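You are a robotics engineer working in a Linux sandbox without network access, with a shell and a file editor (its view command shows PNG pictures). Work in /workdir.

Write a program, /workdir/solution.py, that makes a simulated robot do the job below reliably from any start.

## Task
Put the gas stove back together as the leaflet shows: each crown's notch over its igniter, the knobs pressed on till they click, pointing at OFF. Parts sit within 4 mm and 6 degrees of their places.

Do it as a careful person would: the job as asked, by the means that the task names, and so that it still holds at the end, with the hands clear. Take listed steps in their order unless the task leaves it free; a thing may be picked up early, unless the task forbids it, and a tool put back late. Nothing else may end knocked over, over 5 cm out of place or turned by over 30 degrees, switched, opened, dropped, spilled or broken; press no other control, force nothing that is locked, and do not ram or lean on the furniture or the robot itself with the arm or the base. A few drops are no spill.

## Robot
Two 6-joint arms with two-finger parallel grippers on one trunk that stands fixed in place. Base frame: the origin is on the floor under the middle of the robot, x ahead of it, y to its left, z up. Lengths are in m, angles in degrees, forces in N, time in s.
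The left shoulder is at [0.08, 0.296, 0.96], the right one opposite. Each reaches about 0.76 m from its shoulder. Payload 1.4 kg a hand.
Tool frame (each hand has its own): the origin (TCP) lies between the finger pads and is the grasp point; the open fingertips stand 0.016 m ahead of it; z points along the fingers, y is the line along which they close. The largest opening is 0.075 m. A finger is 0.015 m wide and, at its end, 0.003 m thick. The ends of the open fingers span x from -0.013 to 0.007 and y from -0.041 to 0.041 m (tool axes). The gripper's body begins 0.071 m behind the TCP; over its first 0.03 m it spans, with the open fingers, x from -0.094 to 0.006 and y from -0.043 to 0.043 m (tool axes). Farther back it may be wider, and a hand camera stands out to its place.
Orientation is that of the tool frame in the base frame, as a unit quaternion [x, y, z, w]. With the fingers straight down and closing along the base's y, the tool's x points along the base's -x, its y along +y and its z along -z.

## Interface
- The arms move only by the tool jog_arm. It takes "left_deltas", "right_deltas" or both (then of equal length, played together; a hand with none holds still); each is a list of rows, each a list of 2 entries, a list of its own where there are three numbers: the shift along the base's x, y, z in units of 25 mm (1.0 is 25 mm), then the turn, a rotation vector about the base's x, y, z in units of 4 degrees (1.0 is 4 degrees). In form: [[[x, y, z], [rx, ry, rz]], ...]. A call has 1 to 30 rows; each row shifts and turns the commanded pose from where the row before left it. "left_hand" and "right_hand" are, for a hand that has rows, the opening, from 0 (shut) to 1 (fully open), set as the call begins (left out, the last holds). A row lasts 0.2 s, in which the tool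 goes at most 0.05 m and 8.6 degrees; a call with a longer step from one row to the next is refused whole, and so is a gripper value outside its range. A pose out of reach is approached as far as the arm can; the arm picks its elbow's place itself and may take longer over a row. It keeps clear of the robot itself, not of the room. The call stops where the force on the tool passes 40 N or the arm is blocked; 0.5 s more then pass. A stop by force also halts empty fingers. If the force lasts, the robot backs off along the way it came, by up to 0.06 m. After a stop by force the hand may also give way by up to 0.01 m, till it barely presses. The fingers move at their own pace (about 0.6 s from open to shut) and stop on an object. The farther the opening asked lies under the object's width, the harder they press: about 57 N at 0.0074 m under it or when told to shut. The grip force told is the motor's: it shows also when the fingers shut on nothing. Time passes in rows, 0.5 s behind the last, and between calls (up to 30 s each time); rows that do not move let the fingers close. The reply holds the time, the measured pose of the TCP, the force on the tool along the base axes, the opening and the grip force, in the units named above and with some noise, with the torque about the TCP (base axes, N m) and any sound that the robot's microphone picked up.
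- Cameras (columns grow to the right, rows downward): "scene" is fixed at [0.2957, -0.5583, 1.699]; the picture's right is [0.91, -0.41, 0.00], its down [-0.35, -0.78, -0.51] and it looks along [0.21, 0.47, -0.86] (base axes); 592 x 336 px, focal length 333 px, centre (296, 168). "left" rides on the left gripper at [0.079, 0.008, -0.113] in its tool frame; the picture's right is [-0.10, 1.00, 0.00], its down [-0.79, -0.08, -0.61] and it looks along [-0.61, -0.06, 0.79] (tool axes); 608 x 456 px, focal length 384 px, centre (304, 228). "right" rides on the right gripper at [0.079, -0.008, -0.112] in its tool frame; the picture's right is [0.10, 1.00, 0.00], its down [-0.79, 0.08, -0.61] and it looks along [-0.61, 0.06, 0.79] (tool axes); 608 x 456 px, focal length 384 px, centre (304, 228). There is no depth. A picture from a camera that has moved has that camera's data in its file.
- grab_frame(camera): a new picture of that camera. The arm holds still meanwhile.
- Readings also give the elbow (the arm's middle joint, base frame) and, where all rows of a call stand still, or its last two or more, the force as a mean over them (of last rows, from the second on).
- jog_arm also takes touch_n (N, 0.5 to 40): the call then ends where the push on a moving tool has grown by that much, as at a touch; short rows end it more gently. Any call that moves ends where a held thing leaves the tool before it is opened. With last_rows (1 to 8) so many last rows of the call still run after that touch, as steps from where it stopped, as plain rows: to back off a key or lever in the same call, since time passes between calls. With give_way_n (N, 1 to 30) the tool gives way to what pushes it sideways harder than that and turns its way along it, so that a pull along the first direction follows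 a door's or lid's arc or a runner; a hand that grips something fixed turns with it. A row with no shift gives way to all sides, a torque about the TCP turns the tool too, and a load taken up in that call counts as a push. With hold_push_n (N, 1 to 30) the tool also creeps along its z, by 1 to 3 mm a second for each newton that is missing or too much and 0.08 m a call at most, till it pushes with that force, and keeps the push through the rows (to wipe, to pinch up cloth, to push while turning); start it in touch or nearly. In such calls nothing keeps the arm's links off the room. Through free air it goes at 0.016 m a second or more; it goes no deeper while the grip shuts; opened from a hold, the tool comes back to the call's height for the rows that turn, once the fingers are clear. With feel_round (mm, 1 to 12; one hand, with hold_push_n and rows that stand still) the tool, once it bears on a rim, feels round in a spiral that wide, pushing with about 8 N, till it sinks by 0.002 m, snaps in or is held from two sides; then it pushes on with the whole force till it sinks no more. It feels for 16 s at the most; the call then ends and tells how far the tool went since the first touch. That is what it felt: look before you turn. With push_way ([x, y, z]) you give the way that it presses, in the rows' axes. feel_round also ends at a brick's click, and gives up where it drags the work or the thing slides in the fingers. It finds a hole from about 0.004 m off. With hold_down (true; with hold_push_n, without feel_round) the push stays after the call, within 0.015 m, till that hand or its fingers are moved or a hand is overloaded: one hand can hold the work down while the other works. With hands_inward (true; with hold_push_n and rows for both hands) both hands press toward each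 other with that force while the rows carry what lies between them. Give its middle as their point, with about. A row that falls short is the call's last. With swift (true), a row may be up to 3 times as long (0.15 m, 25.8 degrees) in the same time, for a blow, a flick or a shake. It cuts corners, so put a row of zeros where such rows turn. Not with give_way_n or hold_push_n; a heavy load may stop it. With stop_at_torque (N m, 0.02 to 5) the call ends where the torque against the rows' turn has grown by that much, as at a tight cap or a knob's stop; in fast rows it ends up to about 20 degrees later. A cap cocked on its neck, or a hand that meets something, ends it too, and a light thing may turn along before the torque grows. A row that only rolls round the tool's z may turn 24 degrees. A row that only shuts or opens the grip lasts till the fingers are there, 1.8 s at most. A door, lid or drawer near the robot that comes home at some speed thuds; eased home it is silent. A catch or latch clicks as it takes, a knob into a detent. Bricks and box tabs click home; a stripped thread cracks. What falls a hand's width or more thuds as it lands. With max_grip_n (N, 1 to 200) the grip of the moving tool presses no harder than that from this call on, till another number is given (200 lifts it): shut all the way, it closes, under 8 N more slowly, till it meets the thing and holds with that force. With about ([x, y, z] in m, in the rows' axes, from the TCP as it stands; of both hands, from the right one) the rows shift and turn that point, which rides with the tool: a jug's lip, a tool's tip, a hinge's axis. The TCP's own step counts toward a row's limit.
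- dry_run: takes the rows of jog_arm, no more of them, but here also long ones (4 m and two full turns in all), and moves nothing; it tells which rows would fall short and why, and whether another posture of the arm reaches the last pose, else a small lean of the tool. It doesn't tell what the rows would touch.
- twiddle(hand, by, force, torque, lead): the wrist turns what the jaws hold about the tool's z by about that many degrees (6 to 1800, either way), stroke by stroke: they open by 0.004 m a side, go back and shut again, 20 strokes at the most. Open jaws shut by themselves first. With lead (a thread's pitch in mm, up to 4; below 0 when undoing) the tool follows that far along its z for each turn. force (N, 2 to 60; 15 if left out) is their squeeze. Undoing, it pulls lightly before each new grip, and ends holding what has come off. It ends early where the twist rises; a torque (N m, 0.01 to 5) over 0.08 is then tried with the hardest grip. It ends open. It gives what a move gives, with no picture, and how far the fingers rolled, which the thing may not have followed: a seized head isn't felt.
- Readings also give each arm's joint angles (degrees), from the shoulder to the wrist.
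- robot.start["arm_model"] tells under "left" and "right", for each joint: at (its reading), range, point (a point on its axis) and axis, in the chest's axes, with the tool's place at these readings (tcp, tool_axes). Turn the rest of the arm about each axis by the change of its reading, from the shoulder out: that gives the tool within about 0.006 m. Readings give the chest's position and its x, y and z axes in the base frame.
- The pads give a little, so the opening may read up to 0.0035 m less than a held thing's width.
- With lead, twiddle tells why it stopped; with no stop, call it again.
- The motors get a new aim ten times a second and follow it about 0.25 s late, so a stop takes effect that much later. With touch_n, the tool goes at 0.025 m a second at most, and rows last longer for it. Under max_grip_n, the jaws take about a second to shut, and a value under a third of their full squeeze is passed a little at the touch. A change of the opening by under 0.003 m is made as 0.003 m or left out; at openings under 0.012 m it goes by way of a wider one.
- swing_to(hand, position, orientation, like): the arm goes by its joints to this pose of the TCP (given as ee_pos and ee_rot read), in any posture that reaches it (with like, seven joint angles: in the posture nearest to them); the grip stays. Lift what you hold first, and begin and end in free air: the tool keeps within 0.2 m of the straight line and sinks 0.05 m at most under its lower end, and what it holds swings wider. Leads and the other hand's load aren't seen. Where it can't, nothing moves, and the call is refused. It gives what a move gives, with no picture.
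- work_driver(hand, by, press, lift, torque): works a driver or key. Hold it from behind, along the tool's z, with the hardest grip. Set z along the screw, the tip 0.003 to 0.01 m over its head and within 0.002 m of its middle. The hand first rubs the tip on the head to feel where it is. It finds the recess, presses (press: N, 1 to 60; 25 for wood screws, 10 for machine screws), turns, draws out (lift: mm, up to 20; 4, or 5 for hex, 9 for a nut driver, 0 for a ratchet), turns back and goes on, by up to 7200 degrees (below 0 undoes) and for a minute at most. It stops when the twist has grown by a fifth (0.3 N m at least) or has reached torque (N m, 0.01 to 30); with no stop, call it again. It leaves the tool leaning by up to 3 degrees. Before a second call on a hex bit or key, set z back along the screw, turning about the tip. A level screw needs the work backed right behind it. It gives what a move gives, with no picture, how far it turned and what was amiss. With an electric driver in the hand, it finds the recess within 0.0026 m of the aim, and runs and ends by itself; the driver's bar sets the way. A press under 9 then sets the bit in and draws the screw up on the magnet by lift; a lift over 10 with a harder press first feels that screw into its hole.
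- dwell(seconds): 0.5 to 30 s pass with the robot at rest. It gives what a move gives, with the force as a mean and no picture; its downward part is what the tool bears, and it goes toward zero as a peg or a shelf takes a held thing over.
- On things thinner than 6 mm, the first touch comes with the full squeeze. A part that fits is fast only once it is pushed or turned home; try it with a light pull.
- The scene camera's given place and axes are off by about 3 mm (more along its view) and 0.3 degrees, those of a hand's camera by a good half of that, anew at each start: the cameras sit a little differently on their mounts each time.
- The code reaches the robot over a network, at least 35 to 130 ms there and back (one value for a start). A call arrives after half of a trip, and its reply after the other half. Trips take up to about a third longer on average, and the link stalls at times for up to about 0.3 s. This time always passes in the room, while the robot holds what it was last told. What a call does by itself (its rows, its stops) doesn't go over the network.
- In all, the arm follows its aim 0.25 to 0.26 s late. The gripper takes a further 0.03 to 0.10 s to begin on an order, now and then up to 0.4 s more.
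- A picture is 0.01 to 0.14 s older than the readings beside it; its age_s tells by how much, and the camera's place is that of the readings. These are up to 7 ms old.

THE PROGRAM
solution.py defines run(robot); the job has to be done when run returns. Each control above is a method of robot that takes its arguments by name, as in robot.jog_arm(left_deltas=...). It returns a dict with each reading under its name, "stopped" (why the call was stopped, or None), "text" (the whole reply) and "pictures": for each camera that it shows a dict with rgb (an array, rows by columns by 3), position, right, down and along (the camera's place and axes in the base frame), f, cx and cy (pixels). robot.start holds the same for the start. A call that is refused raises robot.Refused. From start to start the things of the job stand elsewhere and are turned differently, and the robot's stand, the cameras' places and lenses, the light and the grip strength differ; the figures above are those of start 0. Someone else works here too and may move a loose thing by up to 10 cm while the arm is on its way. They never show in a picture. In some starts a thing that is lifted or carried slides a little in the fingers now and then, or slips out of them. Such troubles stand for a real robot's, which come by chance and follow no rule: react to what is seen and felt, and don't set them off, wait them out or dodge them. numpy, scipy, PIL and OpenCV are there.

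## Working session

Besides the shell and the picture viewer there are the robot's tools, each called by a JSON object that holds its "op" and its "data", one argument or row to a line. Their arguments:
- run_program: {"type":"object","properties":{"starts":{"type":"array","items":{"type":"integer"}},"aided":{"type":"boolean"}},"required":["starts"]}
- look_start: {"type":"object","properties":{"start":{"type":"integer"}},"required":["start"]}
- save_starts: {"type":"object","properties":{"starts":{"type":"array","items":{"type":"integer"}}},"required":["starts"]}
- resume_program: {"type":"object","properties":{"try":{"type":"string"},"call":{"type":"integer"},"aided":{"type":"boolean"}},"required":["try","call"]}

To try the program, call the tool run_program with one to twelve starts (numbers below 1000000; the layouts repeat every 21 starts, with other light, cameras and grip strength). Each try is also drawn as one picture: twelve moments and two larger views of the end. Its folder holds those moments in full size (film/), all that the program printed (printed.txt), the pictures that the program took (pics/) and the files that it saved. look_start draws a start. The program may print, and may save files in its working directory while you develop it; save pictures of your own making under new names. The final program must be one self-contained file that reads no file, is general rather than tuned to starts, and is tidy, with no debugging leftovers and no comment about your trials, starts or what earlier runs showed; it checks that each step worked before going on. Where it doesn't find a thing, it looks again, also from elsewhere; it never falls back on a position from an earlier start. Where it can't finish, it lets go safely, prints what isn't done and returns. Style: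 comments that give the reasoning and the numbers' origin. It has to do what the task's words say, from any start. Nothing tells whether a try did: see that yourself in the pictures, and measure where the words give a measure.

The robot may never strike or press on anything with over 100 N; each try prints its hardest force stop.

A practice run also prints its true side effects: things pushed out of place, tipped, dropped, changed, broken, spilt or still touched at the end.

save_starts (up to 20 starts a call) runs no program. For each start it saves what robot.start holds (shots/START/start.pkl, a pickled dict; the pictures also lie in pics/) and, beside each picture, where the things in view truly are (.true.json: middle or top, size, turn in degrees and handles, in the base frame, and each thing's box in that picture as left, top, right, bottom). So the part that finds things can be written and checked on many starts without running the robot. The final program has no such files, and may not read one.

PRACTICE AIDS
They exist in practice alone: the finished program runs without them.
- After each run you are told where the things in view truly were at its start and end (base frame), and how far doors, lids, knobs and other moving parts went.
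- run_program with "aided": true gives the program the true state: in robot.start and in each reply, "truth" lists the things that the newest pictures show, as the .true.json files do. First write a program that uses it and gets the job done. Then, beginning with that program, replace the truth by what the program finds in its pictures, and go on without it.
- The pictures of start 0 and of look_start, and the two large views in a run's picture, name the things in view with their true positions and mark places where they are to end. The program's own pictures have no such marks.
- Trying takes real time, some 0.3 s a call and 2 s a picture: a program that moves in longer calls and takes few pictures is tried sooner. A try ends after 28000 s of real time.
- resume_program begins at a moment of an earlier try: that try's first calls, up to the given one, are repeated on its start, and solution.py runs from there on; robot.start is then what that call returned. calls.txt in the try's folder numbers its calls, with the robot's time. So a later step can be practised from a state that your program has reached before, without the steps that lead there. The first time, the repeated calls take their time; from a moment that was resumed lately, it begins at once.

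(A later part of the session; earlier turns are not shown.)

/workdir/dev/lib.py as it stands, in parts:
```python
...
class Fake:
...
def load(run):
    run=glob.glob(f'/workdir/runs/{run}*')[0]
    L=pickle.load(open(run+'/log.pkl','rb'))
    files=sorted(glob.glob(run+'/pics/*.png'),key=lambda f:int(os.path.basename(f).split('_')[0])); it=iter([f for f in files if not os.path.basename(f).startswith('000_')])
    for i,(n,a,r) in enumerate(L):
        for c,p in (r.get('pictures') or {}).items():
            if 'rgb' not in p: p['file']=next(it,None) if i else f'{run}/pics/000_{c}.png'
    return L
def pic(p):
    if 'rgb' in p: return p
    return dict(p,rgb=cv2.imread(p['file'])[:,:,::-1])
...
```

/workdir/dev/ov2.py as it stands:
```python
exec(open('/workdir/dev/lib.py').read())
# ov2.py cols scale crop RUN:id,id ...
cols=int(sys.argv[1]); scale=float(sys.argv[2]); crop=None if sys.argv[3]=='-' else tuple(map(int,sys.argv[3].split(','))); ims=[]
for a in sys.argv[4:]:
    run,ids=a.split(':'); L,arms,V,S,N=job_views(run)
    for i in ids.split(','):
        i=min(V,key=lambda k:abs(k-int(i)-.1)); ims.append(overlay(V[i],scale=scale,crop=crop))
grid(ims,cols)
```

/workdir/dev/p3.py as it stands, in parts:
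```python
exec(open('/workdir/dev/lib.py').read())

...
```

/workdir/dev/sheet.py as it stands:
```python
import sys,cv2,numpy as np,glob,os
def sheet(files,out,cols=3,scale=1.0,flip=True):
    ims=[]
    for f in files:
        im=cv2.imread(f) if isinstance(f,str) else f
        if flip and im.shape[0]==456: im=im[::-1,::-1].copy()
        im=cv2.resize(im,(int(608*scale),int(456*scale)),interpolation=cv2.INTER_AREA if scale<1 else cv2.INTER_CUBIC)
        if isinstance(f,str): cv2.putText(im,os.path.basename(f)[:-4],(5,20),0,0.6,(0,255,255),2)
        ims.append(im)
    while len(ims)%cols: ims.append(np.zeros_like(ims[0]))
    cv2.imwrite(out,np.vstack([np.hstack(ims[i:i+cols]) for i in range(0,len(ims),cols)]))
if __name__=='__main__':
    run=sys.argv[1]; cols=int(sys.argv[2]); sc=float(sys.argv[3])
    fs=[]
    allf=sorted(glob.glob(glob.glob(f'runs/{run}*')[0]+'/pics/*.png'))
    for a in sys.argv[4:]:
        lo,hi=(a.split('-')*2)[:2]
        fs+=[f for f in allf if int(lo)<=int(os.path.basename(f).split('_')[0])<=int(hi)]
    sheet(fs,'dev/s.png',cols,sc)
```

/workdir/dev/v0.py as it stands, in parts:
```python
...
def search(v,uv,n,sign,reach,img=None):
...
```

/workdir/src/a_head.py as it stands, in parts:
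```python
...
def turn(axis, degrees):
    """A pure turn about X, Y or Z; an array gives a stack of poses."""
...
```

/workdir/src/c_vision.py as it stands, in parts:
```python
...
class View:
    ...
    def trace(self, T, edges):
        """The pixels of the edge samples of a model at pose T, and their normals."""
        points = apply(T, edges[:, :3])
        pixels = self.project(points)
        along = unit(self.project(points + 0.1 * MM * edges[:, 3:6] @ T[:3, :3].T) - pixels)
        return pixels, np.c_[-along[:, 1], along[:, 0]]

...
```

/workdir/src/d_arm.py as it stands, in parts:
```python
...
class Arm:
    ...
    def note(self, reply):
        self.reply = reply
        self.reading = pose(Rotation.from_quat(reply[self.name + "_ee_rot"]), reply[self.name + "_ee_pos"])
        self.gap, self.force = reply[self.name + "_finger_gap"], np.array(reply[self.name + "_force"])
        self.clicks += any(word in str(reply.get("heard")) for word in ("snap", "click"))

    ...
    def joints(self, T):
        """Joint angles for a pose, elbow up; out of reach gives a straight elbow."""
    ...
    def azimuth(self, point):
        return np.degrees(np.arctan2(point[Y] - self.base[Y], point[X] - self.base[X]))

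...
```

{"op": "run_program", "data": {
  "starts": [10,6,7,0]
}}

```text
start 10: the program ran to its end; ended at 7760 s after 4970 calls; force stops 0; side effects: none; picture: runs/016_start10/film.png
truly, at the start (base frame, m): gas stove middle [0.665, -0.059, 0.776], turned -86.0 degrees; large burner crown middle [0.467, 0.104, 0.751], turned -72.0 degrees; large burner cap middle [0.466, -0.052, 0.746], turned -114.0 degrees; square pan support middle [0.759, 0.266, 0.762], turned 160.0 degrees; small burner crown middle [0.468, -0.406, 0.751], turned -138.0 degrees; small burner cap middle [0.538, -0.505, 0.746], turned -171.0 degrees; square pan support middle [0.457, 0.251, 0.762], turned -15.0 degrees; medium burner crown middle [0.431, -0.314, 0.751], turned 10.0 degrees; medium burner cap middle [0.478, -0.205, 0.746], turned 81.0 degrees; square pan support middle [0.668, -0.458, 0.762], turned 61.0 degrees; control knob middle [0.39, 0.119, 0.751], turned 175.0 degrees; control knob middle [0.439, -0.14, 0.751], turned -8.0 degrees; control knob middle [0.511, 0.441, 0.751], turned 41.0 degrees
truly, at the end (base frame, m): gas stove middle [0.665, -0.059, 0.776], turned -86.0 degrees; large burner cap middle [0.676, 0.077, 0.816], turned -90.0 degrees; square pan support middle [0.47, 0.236, 0.762], turned 133.0 degrees; small burner cap middle [0.689, -0.056, 0.816], turned -128.0 degrees; square pan support middle [0.676, 0.078, 0.814], turned 4.0 degrees; medium burner cap middle [0.697, -0.193, 0.816], turned 51.0 degrees; square pan support middle [0.696, -0.194, 0.814], turned 94.0 degrees; control knob middle [0.39, 0.119, 0.751], turned 175.0 degrees; control knob middle [0.439, -0.14, 0.751], turned -8.0 degrees; control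 knob middle [0.511, 0.441, 0.751], turned 41.0 degrees
The medium crown is not where it was.
The pan support does not go in.
The pan support does not go in.
The pan support does not go in.
The pan support does not go in.
The pan support does not go in.
The pan support does not go in.
The pan support does not go in.
The pan support does not go in.
The pan support does not go in.
The pan support does not go in.
The pan support does not go in.
The pan support does not go in.
The pan support does not go in.
The pan support does not go in.
Not done: the pan support could not be put in place

start 6: the program ran to its end; ended at 5792 s after 3743 calls; force stops 0; side effects: none; picture: runs/016_start6/film.png
truly, at the start (base frame, m): gas stove middle [0.598, -0.004, 0.776], turned -92.0 degrees; large burner crown middle [0.406, 0.076, 0.751], turned -40.0 degrees; large burner cap middle [0.389, -0.059, 0.746], turned -21.0 degrees; square pan support middle [0.656, 0.357, 0.762], turned 91.0 degrees; small burner crown middle [0.391, -0.423, 0.751], turned 68.0 degrees; small burner cap middle [0.565, -0.311, 0.746], turned 177.0 degrees; square pan support middle [0.396, 0.373, 0.762], turned -4.0 degrees; medium burner crown middle [0.428, -0.308, 0.751], turned 6.0 degrees; medium burner cap middle [0.41, -0.167, 0.746], turned 147.0 degrees; square pan support middle [0.661, -0.422, 0.762], turned 7.0 degrees; control knob middle [0.515, 0.255, 0.751], turned 164.0 degrees; control knob middle [0.36, -0.238, 0.751], turned 100.0 degrees; control knob middle [0.507, 0.481, 0.751], turned -98.0 degrees
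truly, at the end (base frame, m): gas stove middle [0.598, -0.004, 0.776], turned -92.0 degrees; large burner cap middle [0.625, 0.132, 0.816], turned 16.0 degrees; square pan support middle [0.625, 0.131, 0.814], turned 88.0 degrees; small burner cap middle [0.621, -0.004, 0.816], turned -151.0 degrees; square pan support middle [0.405, 0.377, 0.762], turned -1.0 degrees; medium burner cap middle [0.617, -0.14, 0.816], turned 140.0 degrees; square pan support middle [0.614, -0.141, 0.814], turned -2.0 degrees; control knob middle [0.515, 0.255, 0.751], turned 164.0 degrees; control knob middle [0.36, -0.238, 0.751], turned 100.0 degrees; control knob middle [0.507, 0.481, 0.751], turned -98.0 degrees
The small crown slipped out.
The pan support does not go in.
The pan support does not go in.
The pan support does not go in.
The pan support does not go in.
The pan support does not go in.
The pan support does not go in.
The pan support does not go in.
The pan support does not go in.
The pan support does not go in.
The pan support does not go in.
The pan support does not go in.
Not done: the pan support could not be put in place

start 7: the program ran to its end; ended at 2772 s after 1822 calls; force stops 0; side effects: none; picture: runs/016_start7/film.png
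truly, at the start (base frame, m): gas stove middle [0.599, 0.003, 0.776], turned -90.0 degrees; large burner crown middle [0.363, 0.073, 0.751], turned 88.0 degrees; large burner cap middle [0.368, -0.071, 0.746], turned -98.0 degrees; square pan support middle [0.593, 0.373, 0.762], turned -144.0 degrees; small burner crown middle [0.543, -0.408, 0.751], turned -13.0 degrees; small burner cap middle [0.465, -0.426, 0.746], turned -175.0 degrees; square pan support middle [0.388, 0.405, 0.762], turned -156.0 degrees; medium burner crown middle [0.451, -0.311, 0.751], turned -49.0 degrees; medium burner cap middle [0.37, -0.381, 0.746], turned 76.0 degrees; square pan support middle [0.658, -0.345, 0.762], turned -75.0 degrees; control knob middle [0.424, 0.203, 0.751], turned -76.0 degrees; control knob middle [0.377, -0.284, 0.751], turned 14.0 degrees; control knob middle [0.517, 0.255, 0.751], turned -111.0 degrees
truly, at the end (base frame, m): gas stove middle [0.6, 0.003, 0.776], turned -90.0 degrees; large burner cap middle [0.622, 0.139, 0.816], turned -56.0 degrees; square pan support middle [0.622, 0.139, 0.814], turned 180.0 degrees; small burner crown middle [0.622, 0.004, 0.805], turned -90.0 degrees; small burner cap middle [0.621, 0.003, 0.816], turned -130.0 degrees; square pan support middle [0.621, 0.002, 0.814], turned 180.0 degrees; medium burner crown middle [0.621, -0.131, 0.805], turned -90.0 degrees; medium burner cap middle [0.621, -0.13, 0.816], turned 84.0 degrees; square pan support middle [0.62, -0.133, 0.814], turned -90.0 degrees; control knob middle [0.512, 0.139, 0.812], turned -90.0 degrees; control knob middle [0.51, -0.131, 0.812], turned -90.0 degrees; control knob middle [0.511, 0.004, 0.812], turned -91.0 degrees
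The pan support does not go in.
The pan support does not go in.
The pan support does not go in.

start 0: the program ran to its end; ended at 7179 s after 4681 calls; force stops 0; side effects: none; picture: runs/016_start0/film.png
truly, at the start (base frame, m): gas stove middle [0.606, -0.025, 0.776], turned -89.0 degrees; large burner crown middle [0.409, -0.073, 0.751], turned 120.0 degrees; large burner cap middle [0.351, -0.289, 0.746], turned -155.0 degrees; square pan support middle [0.567, 0.274, 0.762], turned -107.0 degrees; small burner crown middle [0.497, -0.438, 0.751], turned -48.0 degrees; small burner cap middle [0.558, -0.338, 0.746], turned -106.0 degrees; square pan support middle [0.399, 0.328, 0.762], turned 168.0 degrees; medium burner crown middle [0.443, -0.288, 0.751], turned 15.0 degrees; medium burner cap middle [0.612, -0.417, 0.746], turned 108.0 degrees; square pan support middle [0.776, -0.377, 0.762], turned 156.0 degrees; control knob middle [0.388, 0.04, 0.751], turned -122.0 degrees; control knob middle [0.366, -0.175, 0.751], turned 142.0 degrees; control knob middle [0.526, 0.456, 0.751], turned -103.0 degrees
truly, at the end (base frame, m): gas stove middle [0.606, -0.025, 0.776], turned -89.0 degrees; large burner cap middle [0.627, 0.109, 0.816], turned -114.0 degrees; square pan support middle [0.626, 0.111, 0.814], turned -89.0 degrees; small burner cap middle [0.63, -0.024, 0.816], turned -67.0 degrees; square pan support middle [0.409, 0.312, 0.762], turned 171.0 degrees; medium burner cap middle [0.631, -0.158, 0.816], turned 129.0 degrees; square pan support middle [0.776, -0.377, 0.762], turned 156.0 degrees; control knob middle [0.388, 0.04, 0.751], turned -122.0 degrees; control knob middle [0.366, -0.175, 0.751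], turned 142.0 degrees; control knob middle [0.526, 0.456, 0.751], turned -103.0 degrees
The pan support does not go in.
The pan support does not go in.
The pan support does not go in.
The pan support does not go in.
The pan support does not go in.
The pan support does not go in.
The pan support does not go in.
The pan support does not go in.
The pan support does not go in.
The pan support could not be reached.
The pan support does not go in.
The pan support does not go in.
The pan support could not be reached.
The pan support could not be reached.
The pan support does not go in.
The pan support does not go in.
The pan support does not go in.
Not done: the pan support could not be put in place
```

```bash
cd /workdir; for s in 6 0; do echo == $s; awk '/== mount pan support/{c++} c>=1' runs/016_start$s/trace.txt | grep -vE "  stove" | cut -c1-140 | head -48; done
```

```text
== 6
[418] == mount pan support 0
[422] pick left lean 35 (660.8 357.9 745.9 | 0.0 0.0 0.9) clarity 0.00 q [ 6. 55. 71. 19.  3.  4.]
[424]   refit True 0.88 (0.2 -1.3 -1.4 | 0.7 -0.0 0.1)
[430]   lower -0.1 calls 6 (0.6 0.1 -0.1 | -0.0 -0.3 0.2) F [1.7 0.  0.5]
[431]   refit True 0.87 (0.3 -1.4 -0.4 | 0.1 0.1 -0.1)
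[435]   lower -0.3 calls 4 (-0.3 0.6 -0.3 | 0.1 0.1 -0.2) F [-3.1 -0.2  1. ]
[438]   rise (-2.6 -0.9 21.7 | -0.1 0.8 -0.0)
[439]   refit True 0.91 (-0.1 0.1 0.1 | 0.1 -0.0 -0.1)
[439] picked (0.4 0.1 0.5 | 0.0 -0.1 0.1) gap 0.0053
[439] insert q [-19.  49.  68.  29.  -9. -14.]
[442]   refit True 0.79 (-0.5 -0.3 -0.5 | -0.1 0.2 -0.2)
[442]   aim: part off (7.5 2.5 39.0 | -2.0 -3.1 -0.5)
[449]   lower -0.1 calls 7 (0.1 -0.1 -0.1 | -0.1 -0.1 0.0) F [ 0.   0.3 -1.3]
[450]   refit True 0.72 (0.3 0.2 0.1 | 0.1 -0.1 0.2)
[450]   aim: part off (3.0 -1.5 19.3 | -2.9 -3.0 0.1)
[454]   lower -0.8 calls 4 (0.3 -0.5 -0.8 | 0.0 -0.0 0.1) F [-3.4  1.  -1.6]
[465]   lower 4.8 calls 11 (-2.2 0.4 4.8 | 0.3 0.6 -0.1) F [-0.7  1.5 -2.9]
[475]   lower 4.6 calls 10 (-4.4 1.5 4.6 | 0.2 1.1 -0.0) F [ 2.  -1.1 -2.1]
[482]   lower 12.0 calls 7 (-2.0 1.1 12.0 | 0.3 0.5 -0.1) F [-4.1  1.7 -2.7]
[483]   refit True 0.80 (-0.4 0.2 -0.2 | 0.1 0.4 -0.1)
[483]   aim: part off (-10.4 5.9 6.9 | 0.1 1.1 0.0)
[485]   refit True 0.76 (0.3 -0.1 0.1 | 0.1 -0.2 0.2)
[485]   aim: part off (-2.8 -4.5 14.7 | -2.6 -1.0 -0.5)
[488]   lower -3.5 calls 3 (-0.2 -0.4 -3.5 | -0.3 -0.1 -0.1) F [ 0.2  0.3 -3.3]
[489]   refit True 0.78 (-0.2 0.5 -0.0 | 0.1 0.2 0.1)
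[489]   aim: part off (2.0 -3.0 15.9 | -3.0 -2.7 -0.0)
[495]   lower 0.1 calls 6 (-0.2 0.1 0.1 | 0.0 -0.1 0.1) F [ 0.4 -0.6 -2.2]
[508]   lower 3.1 calls 13 (-0.2 -0.3 3.1 | 0.3 -0.1 -0.1) F [-2.1  0.4 -2.4]
[518]   lower 4.3 calls 10 (2.9 -1.4 4.3 | -0.3 -0.7 0.1) F [ 1.3 -1.3 -6.4]
[525]   lower 10.1 calls 7 (-0.6 3.8 10.1 | 1.2 -0.2 0.1) F [ 2.  -0.8 -1. ]
[526]   refit True 0.81 (-0.6 -0.3 -0.5 | 0.3 0.9 -0.1)
[526]   aim: part off (1.1 7.6 5.0 | 1.4 0.9 0.2)
[528]   refit True 0.76 (-0.3 0.3 -0.2 | -0.2 0.1 0.0)
[528]   aim: part off (-7.1 -4.8 18.3 | -3.1 -0.1 -0.4)
[532]   lower -2.9 calls 4 (-0.9 0.3 -2.9 | -0.2 0.1 0.0) F [-0.2  0.4 -3.1]
[533]   refit True 0.77 (0.4 -0.1 0.0 | -0.1 -0.1 -0.2)
[533]   aim: part off (1.6 -2.6 16.6 | -3.2 -2.9 -0.3)
[537]   lower 0.6 calls 4 (-0.6 -0.1 0.6 | -0.1 0.1 -0.0) F [-10.    3.7  -2.3]
[550]   lower 3.1 calls 13 (-1.9 -0.6 3.1 | 0.1 0.2 -0.2) F [-2.6  1.2 -3.1]
[560]   lower 5.8 calls 10 (3.4 -1.6 5.8 | -0.3 -0.5 -0.2) F [ 4.1 -2.1 -4.3]
[567]   lower 11.0 calls 7 (-2.2 3.1 11.0 | 1.0 0.5 -0.1) F [-2.5  1.2 -1.3]
[568]   refit True 0.75 (-0.8 0.2 -0.1 | 0.2 0.6 0.1)
[568]   aim: part off (-1.2 5.6 5.7 | 1.0 1.3 0.1)
[570]   refit True 0.77 (0.2 0.2 -0.2 | -0.1 0.1 -0.0)
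[570]   aim: part off (-5.5 -5.0 15.7 | -2.9 -0.5 -0.2)
[572]   lower -5.7 calls 2 (-0.2 -0.5 -5.7 | -0.2 0.2 -0.2) F [ 3.3 -0.7 -2.3]
[573]   refit True 0.75 (-0.3 -0.0 0.2 | 0.1 -0.1 0.3)
[573]   aim: part off (1.8 -2.1 13.7 | -3.0 -2.6 0.2)
== 0
[409] == mount pan support 0
[413] pick left lean 35 (561.3 270.5 745.4 | 0.0 0.0 72.5) clarity 0.00 q [ -0.  36. 106.   4.  10.  14.]
[415]   refit True 0.87 (1.2 0.9 -1.3 | 0.1 -0.3 0.3)
[422]   lower -0.1 calls 7 (-0.5 0.4 -0.1 | -0.1 -0.0 -0.0) F [-0.6  0.2  0.5]
[423]   refit True 0.88 (-0.4 -0.3 -0.1 | -0.0 -0.0 -0.1)
[425]   lower -1.5 calls 2 (0.3 -0.2 -1.5 | -0.0 0.2 -0.1) F [-1.5  0.3  0.1]
[428]   rise (-1.9 -0.1 23.6 | -0.0 0.6 -0.0)
[429]   refit True 0.90 (0.1 -0.4 -0.1 | 0.1 -0.1 -0.1)
[429] picked (0.1 -0.2 1.6 | -0.1 -0.2 -0.0) gap 0.0056
[429] insert q [-22.  49.  68.  29. -13. -19.]
[431]   refit True 0.85 (-0.2 0.2 0.1 | 0.0 0.1 0.0)
[431]   aim: part off (5.6 4.5 31.8 | -1.1 -2.9 -0.7)
[439]   lower 0.4 calls 8 (0.7 -0.5 0.4 | -0.2 -0.0 -0.0) F [-0.2  0.5 -3.4]
[440]   refit True 0.88 (0.2 -0.3 0.0 | -0.0 0.0 0.1)
[440]   aim: part off (2.5 -4.1 19.8 | -3.0 -2.8 0.0)
[445]   lower -0.4 calls 5 (-0.3 0.0 -0.4 | 0.1 -0.0 0.1) F [ 0.8  0.3 -1.7]
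[457]   lower 6.0 calls 12 (1.8 -0.8 6.0 | 0.2 -0.8 0.0) F [ 4.5 -2.3 -2. ]
[468]   lower 4.2 calls 11 (-2.3 1.7 4.2 | 0.4 0.8 -0.0) F [ 0.6 -0.8 -3.4]
[475]   lower 11.5 calls 7 (-2.6 2.5 11.5 | 0.4 0.1 0.1) F [-1.1  0.1 -1.2]
[476]   refit True 0.84 (0.0 0.4 -0.3 | 0.5 -0.1 0.0)
[476]   aim: part off (-7.7 8.5 6.3 | 0.4 0.9 0.4)
[478]   refit True 0.87 (-0.1 0.0 0.1 | -0.0 0.1 -0.1)
[478]   aim: part off (-5.0 -2.0 13.9 | -2.4 -0.6 -0.4)
[481]   lower -4.9 calls 3 (0.2 0.5 -4.9 | 0.1 0.1 0.3) F [ 3.6 -0.6 -2.6]
[482]   refit True 0.88 (-0.1 0.3 -0.1 | -0.0 -0.0 0.0)
[482]   aim: part off (2.2 -2.1 14.6 | -2.8 -2.7 0.2)
[482]   lower 0.2 calls 0 (-0.0 0.2 0.2 | 0.1 0.1 0.2) F [ 3.6 -0.6 -2.6]
[492]   lower 6.8 calls 10 (-1.2 1.4 6.8 | 0.2 0.3 -0.1) F [-1.8  0.4 -3.2]
[503]   lower 2.0 calls 11 (-8.6 5.1 2.0 | 1.3 2.3 0.2) F [ 2.3 -0.3 -2.6]
[510]   lower 11.4 calls 7 (-0.6 1.5 11.4 | 0.1 0.1 -0.1) F [-2.1  0.6 -2.2]
[511]   refit True 0.85 (0.2 0.1 0.0 | 0.1 -0.2 0.1)
[511]   aim: part off (-13.3 12.3 6.6 | 0.0 0.7 0.2)
[513]   refit True 0.89 (0.1 0.2 -0.1 | 0.1 0.0 0.0)
[513]   aim: part off (0.6 -0.2 21.6 | -2.6 -1.7 -0.2)
[519]   lower -0.7 calls 6 (-0.9 -0.4 -0.7 | -0.2 0.1 -0.0) F [ 0.4  0.3 -3.7]
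[520]   refit True 0.89 (-0.0 -0.4 0.3 | -0.1 0.0 0.0)
[520]   aim: part off (1.9 -2.4 18.8 | -3.0 -2.8 -0.0)
[528]   lower 1.2 calls 8 (0.4 -0.1 1.2 | 0.2 0.4 -0.1) F [-0.3  0.7 -2.6]
[539]   lower 7.6 calls 11 (0.7 1.0 7.6 | -0.1 -0.1 0.5) F [-1.8  0.4 -2.2]
[550]   lower 1.6 calls 11 (-10.0 4.5 1.6 | 1.0 2.3 -0.1) F [-1.2  0.5 -4.1]
[557]   lower 11.6 calls 7 (0.3 -0.4 11.6 | 0.3 -0.1 -0.0) F [-0.3  1.2 -2.8]
[558]   refit True 0.83 (-0.0 0.4 -0.4 | 0.3 0.1 -0.1)
[558]   aim: part off (-14.1 8.6 7.0 | 0.2 0.5 0.1)
[560]   refit True 0.89 (-0.2 -0.3 -0.2 | -0.1 0.1 0.0)
[560]   aim: part off (0.8 -4.7 29.8 | -3.2 -2.4 -0.3)
[565]   lower -1.1 calls 5 (-0.3 0.2 -1.1 | 0.0 0.1 -0.1) F [-3.2  1.1 -2.3]
[566]   refit True 0.88 (0.1 -0.0 0.4 | 0.0 -0.0 0.1)
[566]   aim: part off (2.0 -2.3 18.4 | -2.8 -2.7 -0.1)
```

```bash
cd /workdir; ls -l --time-style=full-iso runs/016_*/trace.txt | awk '{print $7,$9}'; for s in 10 6 7 0; do echo == $s; awk '/== mount pan support 0/{exit} 1' runs/016_start$s/trace.txt | grep -E "check|fallen|put back|!!|False|insert q|set down" | cut -c1-140; done; echo; awk '/== mount knob/{c++} c>=1' runs/016_start7/trace.txt | grep -E "press|relax|heard|check|rise|!!" | cut -c1-140
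```

```text
04:55:25.149371198 runs/016_start0/trace.txt
04:30:25.746250986 runs/016_start10/trace.txt
04:06:50.713192146 runs/016_start6/trace.txt
02:08:18.341419672 runs/016_start7/trace.txt
== 10
[65] insert q [-20.  61.  61.   7.  -3.  -3.]
[101] check large crown True (-0.7 -0.6 -0.2 | 0.0 -0.3 -0.4) aimed (-0.8 -0.1 0.3 | -0.4 0.4 0.4)
[106]   refit False 0.14 (0.0 0.0 0.0 | 0.0 0.0 -0.0)
[106] put back False
[110]   fallen fit 0.79 1.00 (526.1 -311.1 745.2 | -10.3 -34.1 9.3)
[112]   fallen fit 0.66 0.60 (525.4 -312.0 745.4 | 40.7 -18.8 -150.9)
[112] fallen medium crown (430.2 -312.3 743.1 | 0.0 0.0 22.0) -> (526.1 -311.1 745.2 | -10.3 -34.1 9.3)
[131] set down (478.5 -272.5 743.1 | 0.0 0.0 -35.5)
[167] insert q [11. 64. 53. 18.  4.  4.]
[194] check medium crown True (0.7 -0.5 0.5 | -0.1 -0.1 0.3) aimed (0.8 -0.6 1.8 | -1.1 0.2 0.5)
[212] insert q [21. 68. 48. 15. -3. -3.]
[245] check small crown True (-0.7 -0.7 -0.1 | -0.1 0.0 -0.0) aimed (-0.7 -1.6 -0.1 | -1.4 -0.0 1.0)
[265] insert q [-21.  59.  61.   8.  -5.  -3.]
[345] check large cap True (0.1 0.0 -0.3 | 0.1 -0.0 110.3) aimed (-0.1 0.2 2.5 | 0.7 -0.1 110.3)
[370] insert q [11. 57. 65.  7.  5.  4.]
[453] check medium cap True (-0.2 -0.5 0.4 | -0.1 0.0 59.8) aimed (0.1 -1.2 0.6 | 0.4 -0.2 59.8)
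[470] insert q [21. 67. 47. 17. -3. -2.]
[530] check small cap True (-0.6 0.6 0.4 | 0.3 -0.5 130.0) aimed (-0.7 1.1 0.0 | 0.4 -0.1 130.0)
== 6
[63] insert q [-14.  54.  67.  20.  12.  14.]
[89] check large crown True (-1.2 0.6 -0.3 | 0.4 0.0 -0.1) aimed (-0.9 0.0 0.3 | -0.8 0.2 -0.1)
[108] insert q [21. 56. 63. 30. 27. 36.]
[135] check medium crown True (-1.5 -0.1 0.4 | 0.0 -0.2 0.2) aimed (-1.0 -0.6 1.2 | -0.7 -0.4 0.0)
[155]   !! stop stopped in row 6 (right hand): the held thing left the tool; the comma
[155] put back False
[159]   fallen fit 0.86 1.00 (393.5 -423.2 748.4 | 40.9 8.3 62.5)
[161]   fallen fit 0.83 1.00 (393.5 -423.8 748.8 | 40.9 8.1 62.5)
[161] fallen small crown (392.6 -421.4 772.3 | 0.0 0.7 68.3) -> (393.5 -423.2 748.4 | 40.9 8.3 62.5)
[177] set down (399.4 2.9 745.9 | -0.0 -0.0 -152.6)
[215] insert q [-30.  62.  55.  18.  -5.  -5.]
[246] check small crown True (-0.6 0.6 -0.7 | 0.2 -0.0 -1.1) aimed (-0.7 0.6 1.0 | 0.1 -0.3 -0.2)
[264] insert q [-18.  52.  68.  20.  -4.  -4.]
[293] check large cap True (-1.1 -0.6 -0.2 | 0.0 -0.1 130.0) aimed (-1.2 -1.8 0.5 | -0.3 1.5 130.0)
[316] insert q [16. 52. 67. 25. -1. -1.]
[363] check medium cap True (0.0 0.8 0.5 | 0.3 -1.7 80.3) aimed (-0.5 2.0 -0.2 | -0.6 -0.4 80.3)
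[386] insert q [27. 58. 60. 17. -0.  0.]
[418] check small cap True (-1.1 -0.1 -0.1 | 0.1 -0.2 120.4) aimed (-1.0 -0.1 -0.2 | 0.0 0.2 120.4)
== 7
[62] set down (365.0 66.3 745.8 | 0.0 0.0 178.4)
[94] insert q [-19.  59.  57.  30. -10. -14.]
[121] check large crown True (-1.0 -0.4 -0.1 | 0.2 -0.0 -0.1) aimed (-0.9 -1.1 0.4 | -0.9 0.1 0.0)
[139] insert q [17. 55. 64. 27. 10. 16.]
[162] check medium crown True (-0.5 -1.0 0.3 | 0.1 -0.0 0.2) aimed (-0.7 -1.8 3.2 | -0.9 -0.1 0.3)
[186] insert q [34. 64. 53. 22. 33. 33.]
[213] check small crown True (-1.2 -0.4 -0.3 | -0.0 0.2 -0.5) aimed (-3.9 -0.9 -0.9 | -1.9 -0.0 -0.0)
[237] insert q [-18.  53.  66.  23.  -4.  -5.]
[270] check large cap True (-0.8 -0.2 -0.3 | 0.1 -0.4 139.9) aimed (-0.7 -0.7 0.6 | -0.0 -0.6 139.9)
[290] insert q [15. 52. 66. 26. -2. -2.]
[320] check medium cap True (-1.4 0.2 0.5 | 0.6 -0.1 90.2) aimed (-0.7 0.2 0.4 | 0.4 -0.0 90.2)
[340] insert q [27. 58. 60. 16. -1. -0.]
[370] check small cap True (-0.1 -0.3 -0.3 | 0.1 -0.5 140.0) aimed (-0.6 1.0 -0.3 | -0.1 -0.2 140.0)
== 0
[65] insert q [-26.  62.  53.  36. -36. -47.]
[97] check large crown True (-0.9 -1.3 0.5 | 0.1 0.1 0.0) aimed (-0.6 0.4 3.3 | -0.0 -0.2 0.1)
[114] insert q [20. 57. 60. 33. 29. 41.]
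[139] check medium crown True (-0.6 -0.8 0.1 | 0.3 0.0 -0.2) aimed (-0.8 0.4 0.2 | -0.5 0.3 0.1)
[159] insert q [30. 61. 58. 21. 20. 22.]
[210] check small crown True (0.6 0.9 -0.2 | -0.1 -0.0 0.5) aimed (0.9 -0.5 0.2 | -0.5 -0.1 -0.1)
[234] insert q [-19.  45.  88.  -3.   0.   0.]
[308] check large cap True (1.0 1.1 0.0 | 0.1 -0.6 139.9) aimed (1.3 -0.1 1.8 | 0.4 -0.4 139.9)
[327] insert q [14. 53. 65. 28.  3.  3.]
[355] check medium cap True (-1.0 0.5 0.6 | 0.8 -0.7 110.1) aimed (-1.1 0.7 0.4 | 1.1 -0.2 110.1)
[375] insert q [25. 56. 64. 15. -4. -4.]
[409] check small cap True (-0.8 0.1 0.4 | 1.0 -0.1 129.8) aimed (-1.1 0.7 -0.2 | 0.9 0.6 129.8)

[1673]   rise (-2.3 0.8 25.3 | 0.3 0.3 0.1)
[1698]   press 14 F [-2.5  1.7 13.9] (0.6 0.2 -2.5 | -0.1 -0.7 -0.2)
[1699]   heard snap F [-6.1  2.2 21.4]
[1699]   press 20 F [-6.1  2.2 21.4] (-0.4 0.1 -1.8 | -0.0 -0.1 0.0)
[1700]   press 1 F [-4.9  2.8  5.4] (0.2 -0.1 1.4 | 0.0 0.2 -0.1)
[1703]   relaxed F [ 3.  -2.6  0.9]
[1706]   rise (-2.3 1.4 30.9 | 0.4 0.8 -0.1)
[1708] check knob True (0.2 -0.2 -1.0 | -0.0 -0.0 0.3) aimed (-2.6 1.0 -1.0 | 0.3 -0.0 -0.3)
[1726]   rise (-3.5 -0.3 27.1 | -0.1 0.6 0.1)
[1752]   press 14 F [ 2.1  0.6 13.5] (0.3 -1.0 -3.2 | 0.2 -0.9 0.0)
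[1753]   heard snap F [-3.  -1.2 20.1]
[1753]   press 20 F [-3.  -1.2 20.1] (-0.6 0.2 -2.7 | -0.0 0.0 0.1)
[1754]   press 1 F [-6.1 -2.2  6.2] (0.0 0.3 2.6 | -0.0 0.5 0.1)
[1757]   relaxed F [0.1 0.8 0. ]
[1760]   rise (-8.0 -5.3 28.2 | -1.1 2.2 -0.4)
[1762] check knob True (-0.3 -0.4 -0.4 | -0.0 0.1 0.5) aimed (1.9 -0.1 -0.5 | 0.6 0.2 0.2)
[1780]   rise (-2.8 0.5 25.3 | 0.0 0.6 0.1)
[1810]   press 14 F [-6.3  2.5 14. ] (1.2 -0.0 -2.4 | 0.0 -1.2 -0.2)
[1811]   heard snap F [-6.8  3.  19.8]
[1811]   press 20 F [-6.8  3.  19.8] (-0.6 0.4 -1.7 | 0.2 -0.1 -0.2)
[1812]   press 1 F [-3.6  3.3  5.6] (0.3 -0.2 1.8 | -0.0 0.2 0.1)
[1815]   relaxed F [ 1.6 -0.6 -0.3]
[1818]   rise (-2.8 2.2 30.3 | 0.6 1.0 0.0)
[1820] check knob True (0.4 0.2 -1.5 | 0.6 -0.2 -0.6) aimed (0.6 2.1 0.4 | 0.6 -0.1 -0.4)
```

```bash
cd /workdir; grep -E "^\[(10[1-6])\]" runs/016_start10/trace.txt | cut -c1-150; python3 - <<'E'
import re
for run,lo,hi in (('016_start10',265,345),('016_start10',370,453),('016_start0',234,308)):
    print(run)
    for l in open(f'/workdir/runs/{run}/trace.txt'):
        i=int(l[1:l.index(']')])
        if lo<=i<=hi and ('aim:' in l or 'lower' in l): print(l.rstrip()[:110])
E
python3 dev/ov2.py 2 0.8 - 016_start10:104,106
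```

```text
[101]   stove 0.75 259 (-0.4 0.0 -0.2 | 0.1 0.2 0.2)
[101]   refit True 0.88 (0.1 -0.5 -0.5 | 0.4 -0.7 -0.8)
[101] check large crown True (-0.7 -0.6 -0.2 | 0.0 -0.3 -0.4) aimed (-0.8 -0.1 0.3 | -0.4 0.4 0.4)
[101] == mount medium crown 2
[104] pick right lean 50 (430.2 -312.3 743.1 | 0.0 0.0 22.0) clarity 0.78 q [ -18.   44.  102.   46.  -49. -106.]
[106]   refit False 0.14 (0.0 0.0 0.0 | 0.0 0.0 -0.0)
[106] put back False
016_start10
[267]   aim: part off (2.5 -5.3 26.8 | -0.1 -0.7 -1.1)
[275]   lower -3.2 calls 8 (-0.0 0.2 -3.2 | 0.0 0.1 0.2) F [-0.6  0.4 -0.8]
[276]   aim: part off (0.1 1.3 12.1 | 0.2 0.2 0.3)
[279]   lower -1.6 calls 3 (0.1 0.7 -1.6 | -0.2 0.0 0.1) F [ 2.7 -0.7 -1.6]
[287]   lower 12.5 calls 8 (0.2 -0.3 12.5 | 0.1 0.3 0.2) F [ 0.1  0.2 -2.4]
[288]   aim: part off (0.1 1.7 6.9 | 0.4 0.2 0.5)
[290]   aim: part off (-0.3 -2.0 16.9 | -0.6 0.0 -0.3)
[298]   lower 1.5 calls 8 (0.8 -0.3 1.5 | -0.3 0.0 0.2) F [-1.4  0.4 -2.2]
[299]   aim: part off (1.0 0.5 16.4 | -0.2 0.3 0.0)
[305]   lower 0.4 calls 6 (0.1 -0.3 0.4 | -0.3 -0.0 0.1) F [ 0.9 -0.9 -2.2]
[314]   lower 11.0 calls 9 (2.3 0.4 11.0 | 0.0 -0.2 -0.0) F [-1.8  2.1 -1. ]
[315]   aim: part off (2.4 1.1 6.0 | 0.0 -0.4 -0.3)
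[317]   aim: part off (-3.3 0.5 17.9 | 0.1 1.3 0.1)
[320]   lower 0.5 calls 3 (-0.1 -0.4 0.5 | 0.0 -0.2 0.0) F [ 2.5 -1.2 -1.8]
[321]   aim: part off (-1.1 0.1 15.4 | -0.4 -0.3 -0.1)
[328]   lower 1.6 calls 7 (-0.9 0.7 1.6 | 0.1 0.2 -0.0) F [-2.3  0.8 -2.4]
[339]   lower 7.3 calls 11 (1.4 -0.5 7.3 | -0.0 -0.2 0.3) F [-2.1  0.3 -0.8]
[340]   aim: part off (0.2 0.2 2.5 | 0.6 -0.2 0.3)
016_start10
[372]   aim: part off (2.0 -1.2 25.0 | -0.6 -0.3 0.6)
[377]   lower -2.9 calls 5 (-0.3 -0.4 -2.9 | 0.0 0.3 -0.1) F [-2.6 -1.  -1.3]
[378]   aim: part off (-1.2 0.8 12.1 | -0.1 0.2 -0.1)
[383]   lower -3.0 calls 5 (0.1 0.6 -3.0 | 0.1 -0.1 0.2) F [ 0.1  0.4 -1.4]
[391]   lower 12.0 calls 8 (0.8 0.3 12.0 | -0.1 -0.3 0.1) F [ 3.2  0.7 -0.8]
[392]   aim: part off (1.2 0.3 6.4 | -0.1 -0.4 0.3)
[394]   aim: part off (-3.8 -0.3 17.6 | -0.0 1.4 0.2)
[401]   lower 0.5 calls 7 (-1.1 -0.2 0.5 | -0.1 0.2 -0.1) F [-1.1 -0.4 -1.5]
[402]   aim: part off (-1.0 -1.8 15.8 | -0.3 0.1 0.1)
[409]   lower 1.3 calls 7 (-1.4 0.2 1.3 | -0.1 0.5 0.2) F [-1.   0.2 -1.4]
[416]   lower 11.9 calls 7 (2.8 0.6 11.9 | 0.3 -0.6 -0.1) F [ 2.8 -0.6 -1.7]
[417]   aim: part off (3.3 -0.1 6.5 | 0.4 -0.7 -0.2)
[419]   aim: part off (-4.3 -0.5 21.2 | -0.7 0.1 0.7)
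[425]   lower 3.5 calls 6 (0.6 0.5 3.5 | -0.0 0.3 -0.2) F [-1.2 -0.3 -2.6]
[426]   aim: part off (-1.2 0.3 18.7 | 0.6 1.0 -0.3)
[435]   lower 0.3 calls 9 (0.3 0.2 0.3 | -0.0 -0.3 -0.2) F [-0.4 -0.3  0.3]
[447]   lower 5.8 calls 12 (0.6 -0.3 5.8 | -0.1 -0.5 -0.0) F [-0.8 -0.1 -1.6]
[448]   aim: part off (-1.2 -0.1 0.6 | -0.0 -0.4 -0.2)
016_start0
[237]   aim: part off (-0.3 -8.0 27.5 | -0.2 0.1 -0.3)
[245]   lower -1.0 calls 8 (0.1 0.5 -1.0 | 0.2 0.0 -0.0) F [ 0.8 -1.2 -1.6]
[246]   aim: part off (-0.5 2.2 14.3 | -0.2 0.0 -0.3)
[251]   lower 0.4 calls 5 (0.3 -0.1 0.4 | 0.2 -0.1 0.1) F [ 1.5 -0.9 -0.7]
[259]   lower 10.8 calls 8 (1.8 -0.7 10.8 | -0.3 -0.4 -0.2) F [ 0.   0.2 -1.9]
[260]   aim: part off (2.4 -0.5 6.1 | -0.1 -0.6 -0.1)
[262]   aim: part off (-6.9 0.1 12.2 | 0.1 2.3 -0.1)
[264]   lower 0.5 calls 2 (-0.7 -0.2 0.5 | -0.2 0.2 -0.2) F [ 0.2 -0.6 -1.6]
[265]   aim: part off (-0.4 -0.5 15.6 | -0.3 -0.0 -0.2)
[269]   lower 0.6 calls 4 (0.0 0.4 0.6 | 0.2 0.0 0.1) F [-1.2 -0.3 -0.3]
[277]   lower 10.3 calls 8 (2.4 -0.5 10.3 | -0.4 -0.5 -0.2) F [-0.2  0.4 -1.6]
[278]   aim: part off (2.7 1.5 6.1 | -0.2 -0.8 -0.2)
[280]   aim: part off (-8.5 1.6 13.6 | -0.1 2.2 -0.0)
[286]   lower 1.5 calls 6 (0.2 -0.4 1.5 | -0.0 -0.1 -0.1) F [-1.2 -0.1 -1.1]
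[287]   aim: part off (-1.0 0.9 17.0 | 0.0 -0.3 -0.0)
[292]   lower 0.6 calls 5 (0.0 -0.1 0.6 | -0.1 -0.1 0.1) F [ 0.5  0.4 -1.1]
[302]   lower 6.6 calls 10 (1.5 -1.2 6.6 | 0.0 -0.6 -0.1) F [ 2.9 -0.5 -0.6]
[303]   aim: part off (0.3 -1.2 1.8 | 0.3 -0.3 -0.1)
```

View /workdir/dev/s.png

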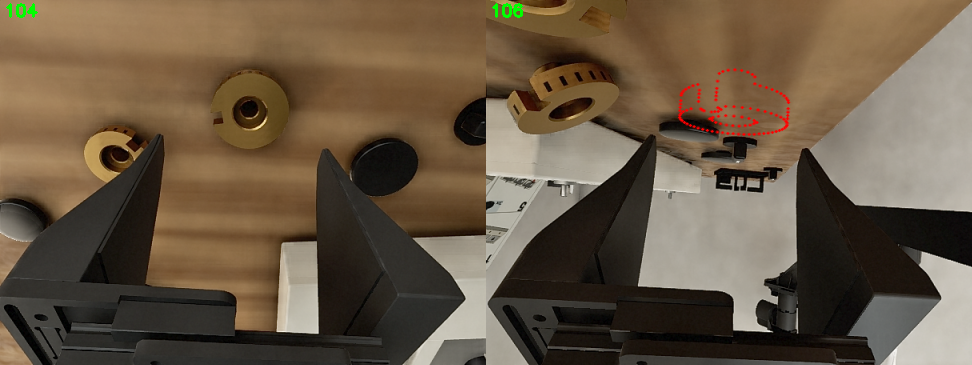

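```bash
cd /workdir; cat > dev/u20.py <<'E'
exec(open('/workdir/dev/lib.py').read())
import re
rows=[]; show=0
for run in sys.argv[1:]:
    L=load(run); st=dict(L[0][2]); st['pictures']={c:pic(p) for c,p in st['pictures'].items()}
    arms={h:Arm(Fake(st),h) for h in('left','right')}; T=open(glob.glob(f'runs/{run}*')[0]+'/trace.txt').read().split('\n'); kind=None
    for a,b,c in zip(T,T[1:],T[2:]):
        if '== mount' in a: kind=a.split()[-2]
        if 'aim:' in a and ' lower' in b and ' lower' in c and not(kind=='support' and run.startswith('016')):
            i0=int(b[1:b.index(']')]); i1=int(c[1:c.index(']')])
            h='left' if 'left_deltas' in L[i1][1] else 'right'; A=arms[h]
            j=i0
            while L[j][0]!='jog_arm': j-=1
            A.note(L[j][2]); R0=A.reading; H=turn(Z,A.azimuth(R0[:3,3]))[:3,:3]; q=A.joints(R0)
            m=re.search(r'lower (\S+) calls (\d+) \((\S+) (\S+)',b); e0=np.array([float(m[3]),float(m[4]),float(m[1])])@H
            P=[e0]
            for i in range(i0+1,i1+1): A.note(L[i][2]); P.append(e0+(A.reading[:3,3]-R0[:3,3])@H*1000)
            P=np.array(P); k=np.argmax(P[:,2]<-3.0) if (P[:,2]<-3).any() else len(P)-1
            rows.append((q[2],*e0[:2],*P[1],*P[k],*P[-1],k))
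            if show<14 and kind=='cap' and run.startswith('016'): show+=1; print(run,i0,'el%.0f'%q[2],' '.join('%.1f/%.1f'%(p[0],p[2]) for p in P))
R=np.array(rows); print(len(R))
for name,sel in (('elbow<60',R[:,0]<60),('>=60',R[:,0]>=60)):
    print(name,sel.sum(),'mean',R[sel,1:].mean(0).round(1),'\n    sd',R[sel,1:].std(0).round(1))
E
python3 dev/u20.py 013_start9 013_start4 013_start17 014_start12 014_start6 016_start10 016_start6 016_start7 016_start0
```

```text
016_start10 279 el61 -0.1/-1.6 1.1/-1.4 1.2/-4.2 2.7/-4.2 2.5/-4.7 2.8/-4.6 3.6/-5.2 3.9/-5.6 0.3/-2.5
016_start10 305 el61 0.2/0.4 0.7/-2.4 0.7/-4.5 2.0/-4.8 2.9/-5.0 4.0/-5.3 3.9/-5.6 4.8/-5.8 5.1/-6.2 2.0/-4.0
016_start10 328 el61 -1.1/1.6 0.8/2.4 -0.7/-6.5 0.5/-9.4 1.7/-9.8 2.1/-9.7 2.4/-9.7 3.3/-10.0 3.4/-10.5 3.3/-10.9 3.4/-11.2 1.5/-7.7
016_start10 383 el65 0.2/-3.0 0.7/-3.6 1.9/-3.8 2.7/-3.9 3.1/-4.0 3.8/-4.2 4.6/-4.6 5.1/-4.5 0.8/-3.0
016_start10 409 el64 -1.3/1.3 2.2/4.7 1.6/-3.5 3.5/-3.8 4.9/-4.1 5.6/-4.3 5.9/-4.8 2.9/-3.0
016_start10 435 el65 0.3/0.3 -0.1/-4.8 0.8/-5.0 1.3/-9.6 1.7/-9.8 1.9/-10.0 1.9/-10.2 1.8/-10.3 1.7/-10.4 1.3/-10.8 1.3/-11.2 1.4/-11.7 0.5/-9.2
016_start10 484 el49 -0.2/0.0 0.4/-4.1 3.0/-4.5 4.0/-4.8 4.0/-4.9 4.1/-5.2 4.0/-5.2 4.4/-5.8 5.0/-6.2 0.3/-4.0
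016_start10 511 el49 0.2/0.1 -0.7/-5.2 0.7/-9.9 0.6/-10.0 0.7/-10.0 0.7/-10.2 0.9/-9.9 0.8/-10.4 0.7/-10.6 0.6/-10.8 0.6/-11.1 0.6/-11.3 0.3/-11.9 1.0/-10.2
016_start6 278 el69 -1.1/-0.4 1.5/0.6 0.6/-4.0 -0.7/-9.6 -0.4/-10.3 0.5/-10.6 0.5/-10.9 0.6/-10.8 0.4/-11.3 -1.1/-9.6
016_start6 328 el66 0.3/-0.3 0.4/-3.7 2.5/-4.1 2.9/-4.4 2.8/-4.5 3.2/-4.7 3.1/-4.9 -1.5/-4.4
016_start6 345 el66 0.6/0.6 -0.4/-4.0 -0.0/-7.8 -0.4/-9.7 0.1/-10.6 1.3/-10.8 1.4/-10.9 1.5/-11.0 1.7/-11.4 1.7/-11.6 1.8/-11.5 1.6/-11.9 2.5/-10.3
016_start6 400 el59 -0.5/-1.3 0.7/-3.7 -0.9/-9.6 0.6/-9.7 2.0/-10.1 2.1/-10.3 2.0/-10.7 2.0/-11.1 1.8/-11.2 1.9/-11.5 1.9/-11.6 1.7/-12.0 0.3/-10.3
016_start7 252 el66 0.1/-0.1 -0.9/-5.7 -1.3/-10.0 1.0/-10.3 1.0/-10.7 1.1/-10.5 1.2/-10.6 1.1/-10.7 1.3/-10.8 1.4/-10.9 1.4/-11.0 1.3/-11.4 -0.8/-9.2
016_start7 303 el66 -0.2/-1.1 0.4/-3.7 0.2/-8.2 0.5/-9.8 0.6/-9.9 0.6/-10.1 0.8/-10.2 1.0/-10.5 1.3/-10.8 1.0/-11.2 0.9/-11.5 0.9/-9.6
118
elbow<60 48 mean [ 0.   0.2  0.8  0.2 -4.7  0.6  0.1 -4.8  0.   0.  -9.5  1.1] 
    sd [0.8 0.6 1.1 0.7 7.4 1.2 0.6 7.  0.8 0.6 8.8 1. ]
>=60 70 mean [ 0.3  0.1  0.9 -0.  -1.7  0.8 -0.  -2.3  0.5 -0.  -4.9  1.7] 
    sd [ 1.5  0.7  1.3  0.7  9.3  1.5  0.5  9.4  1.5  0.7 10.6  1.4]
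```

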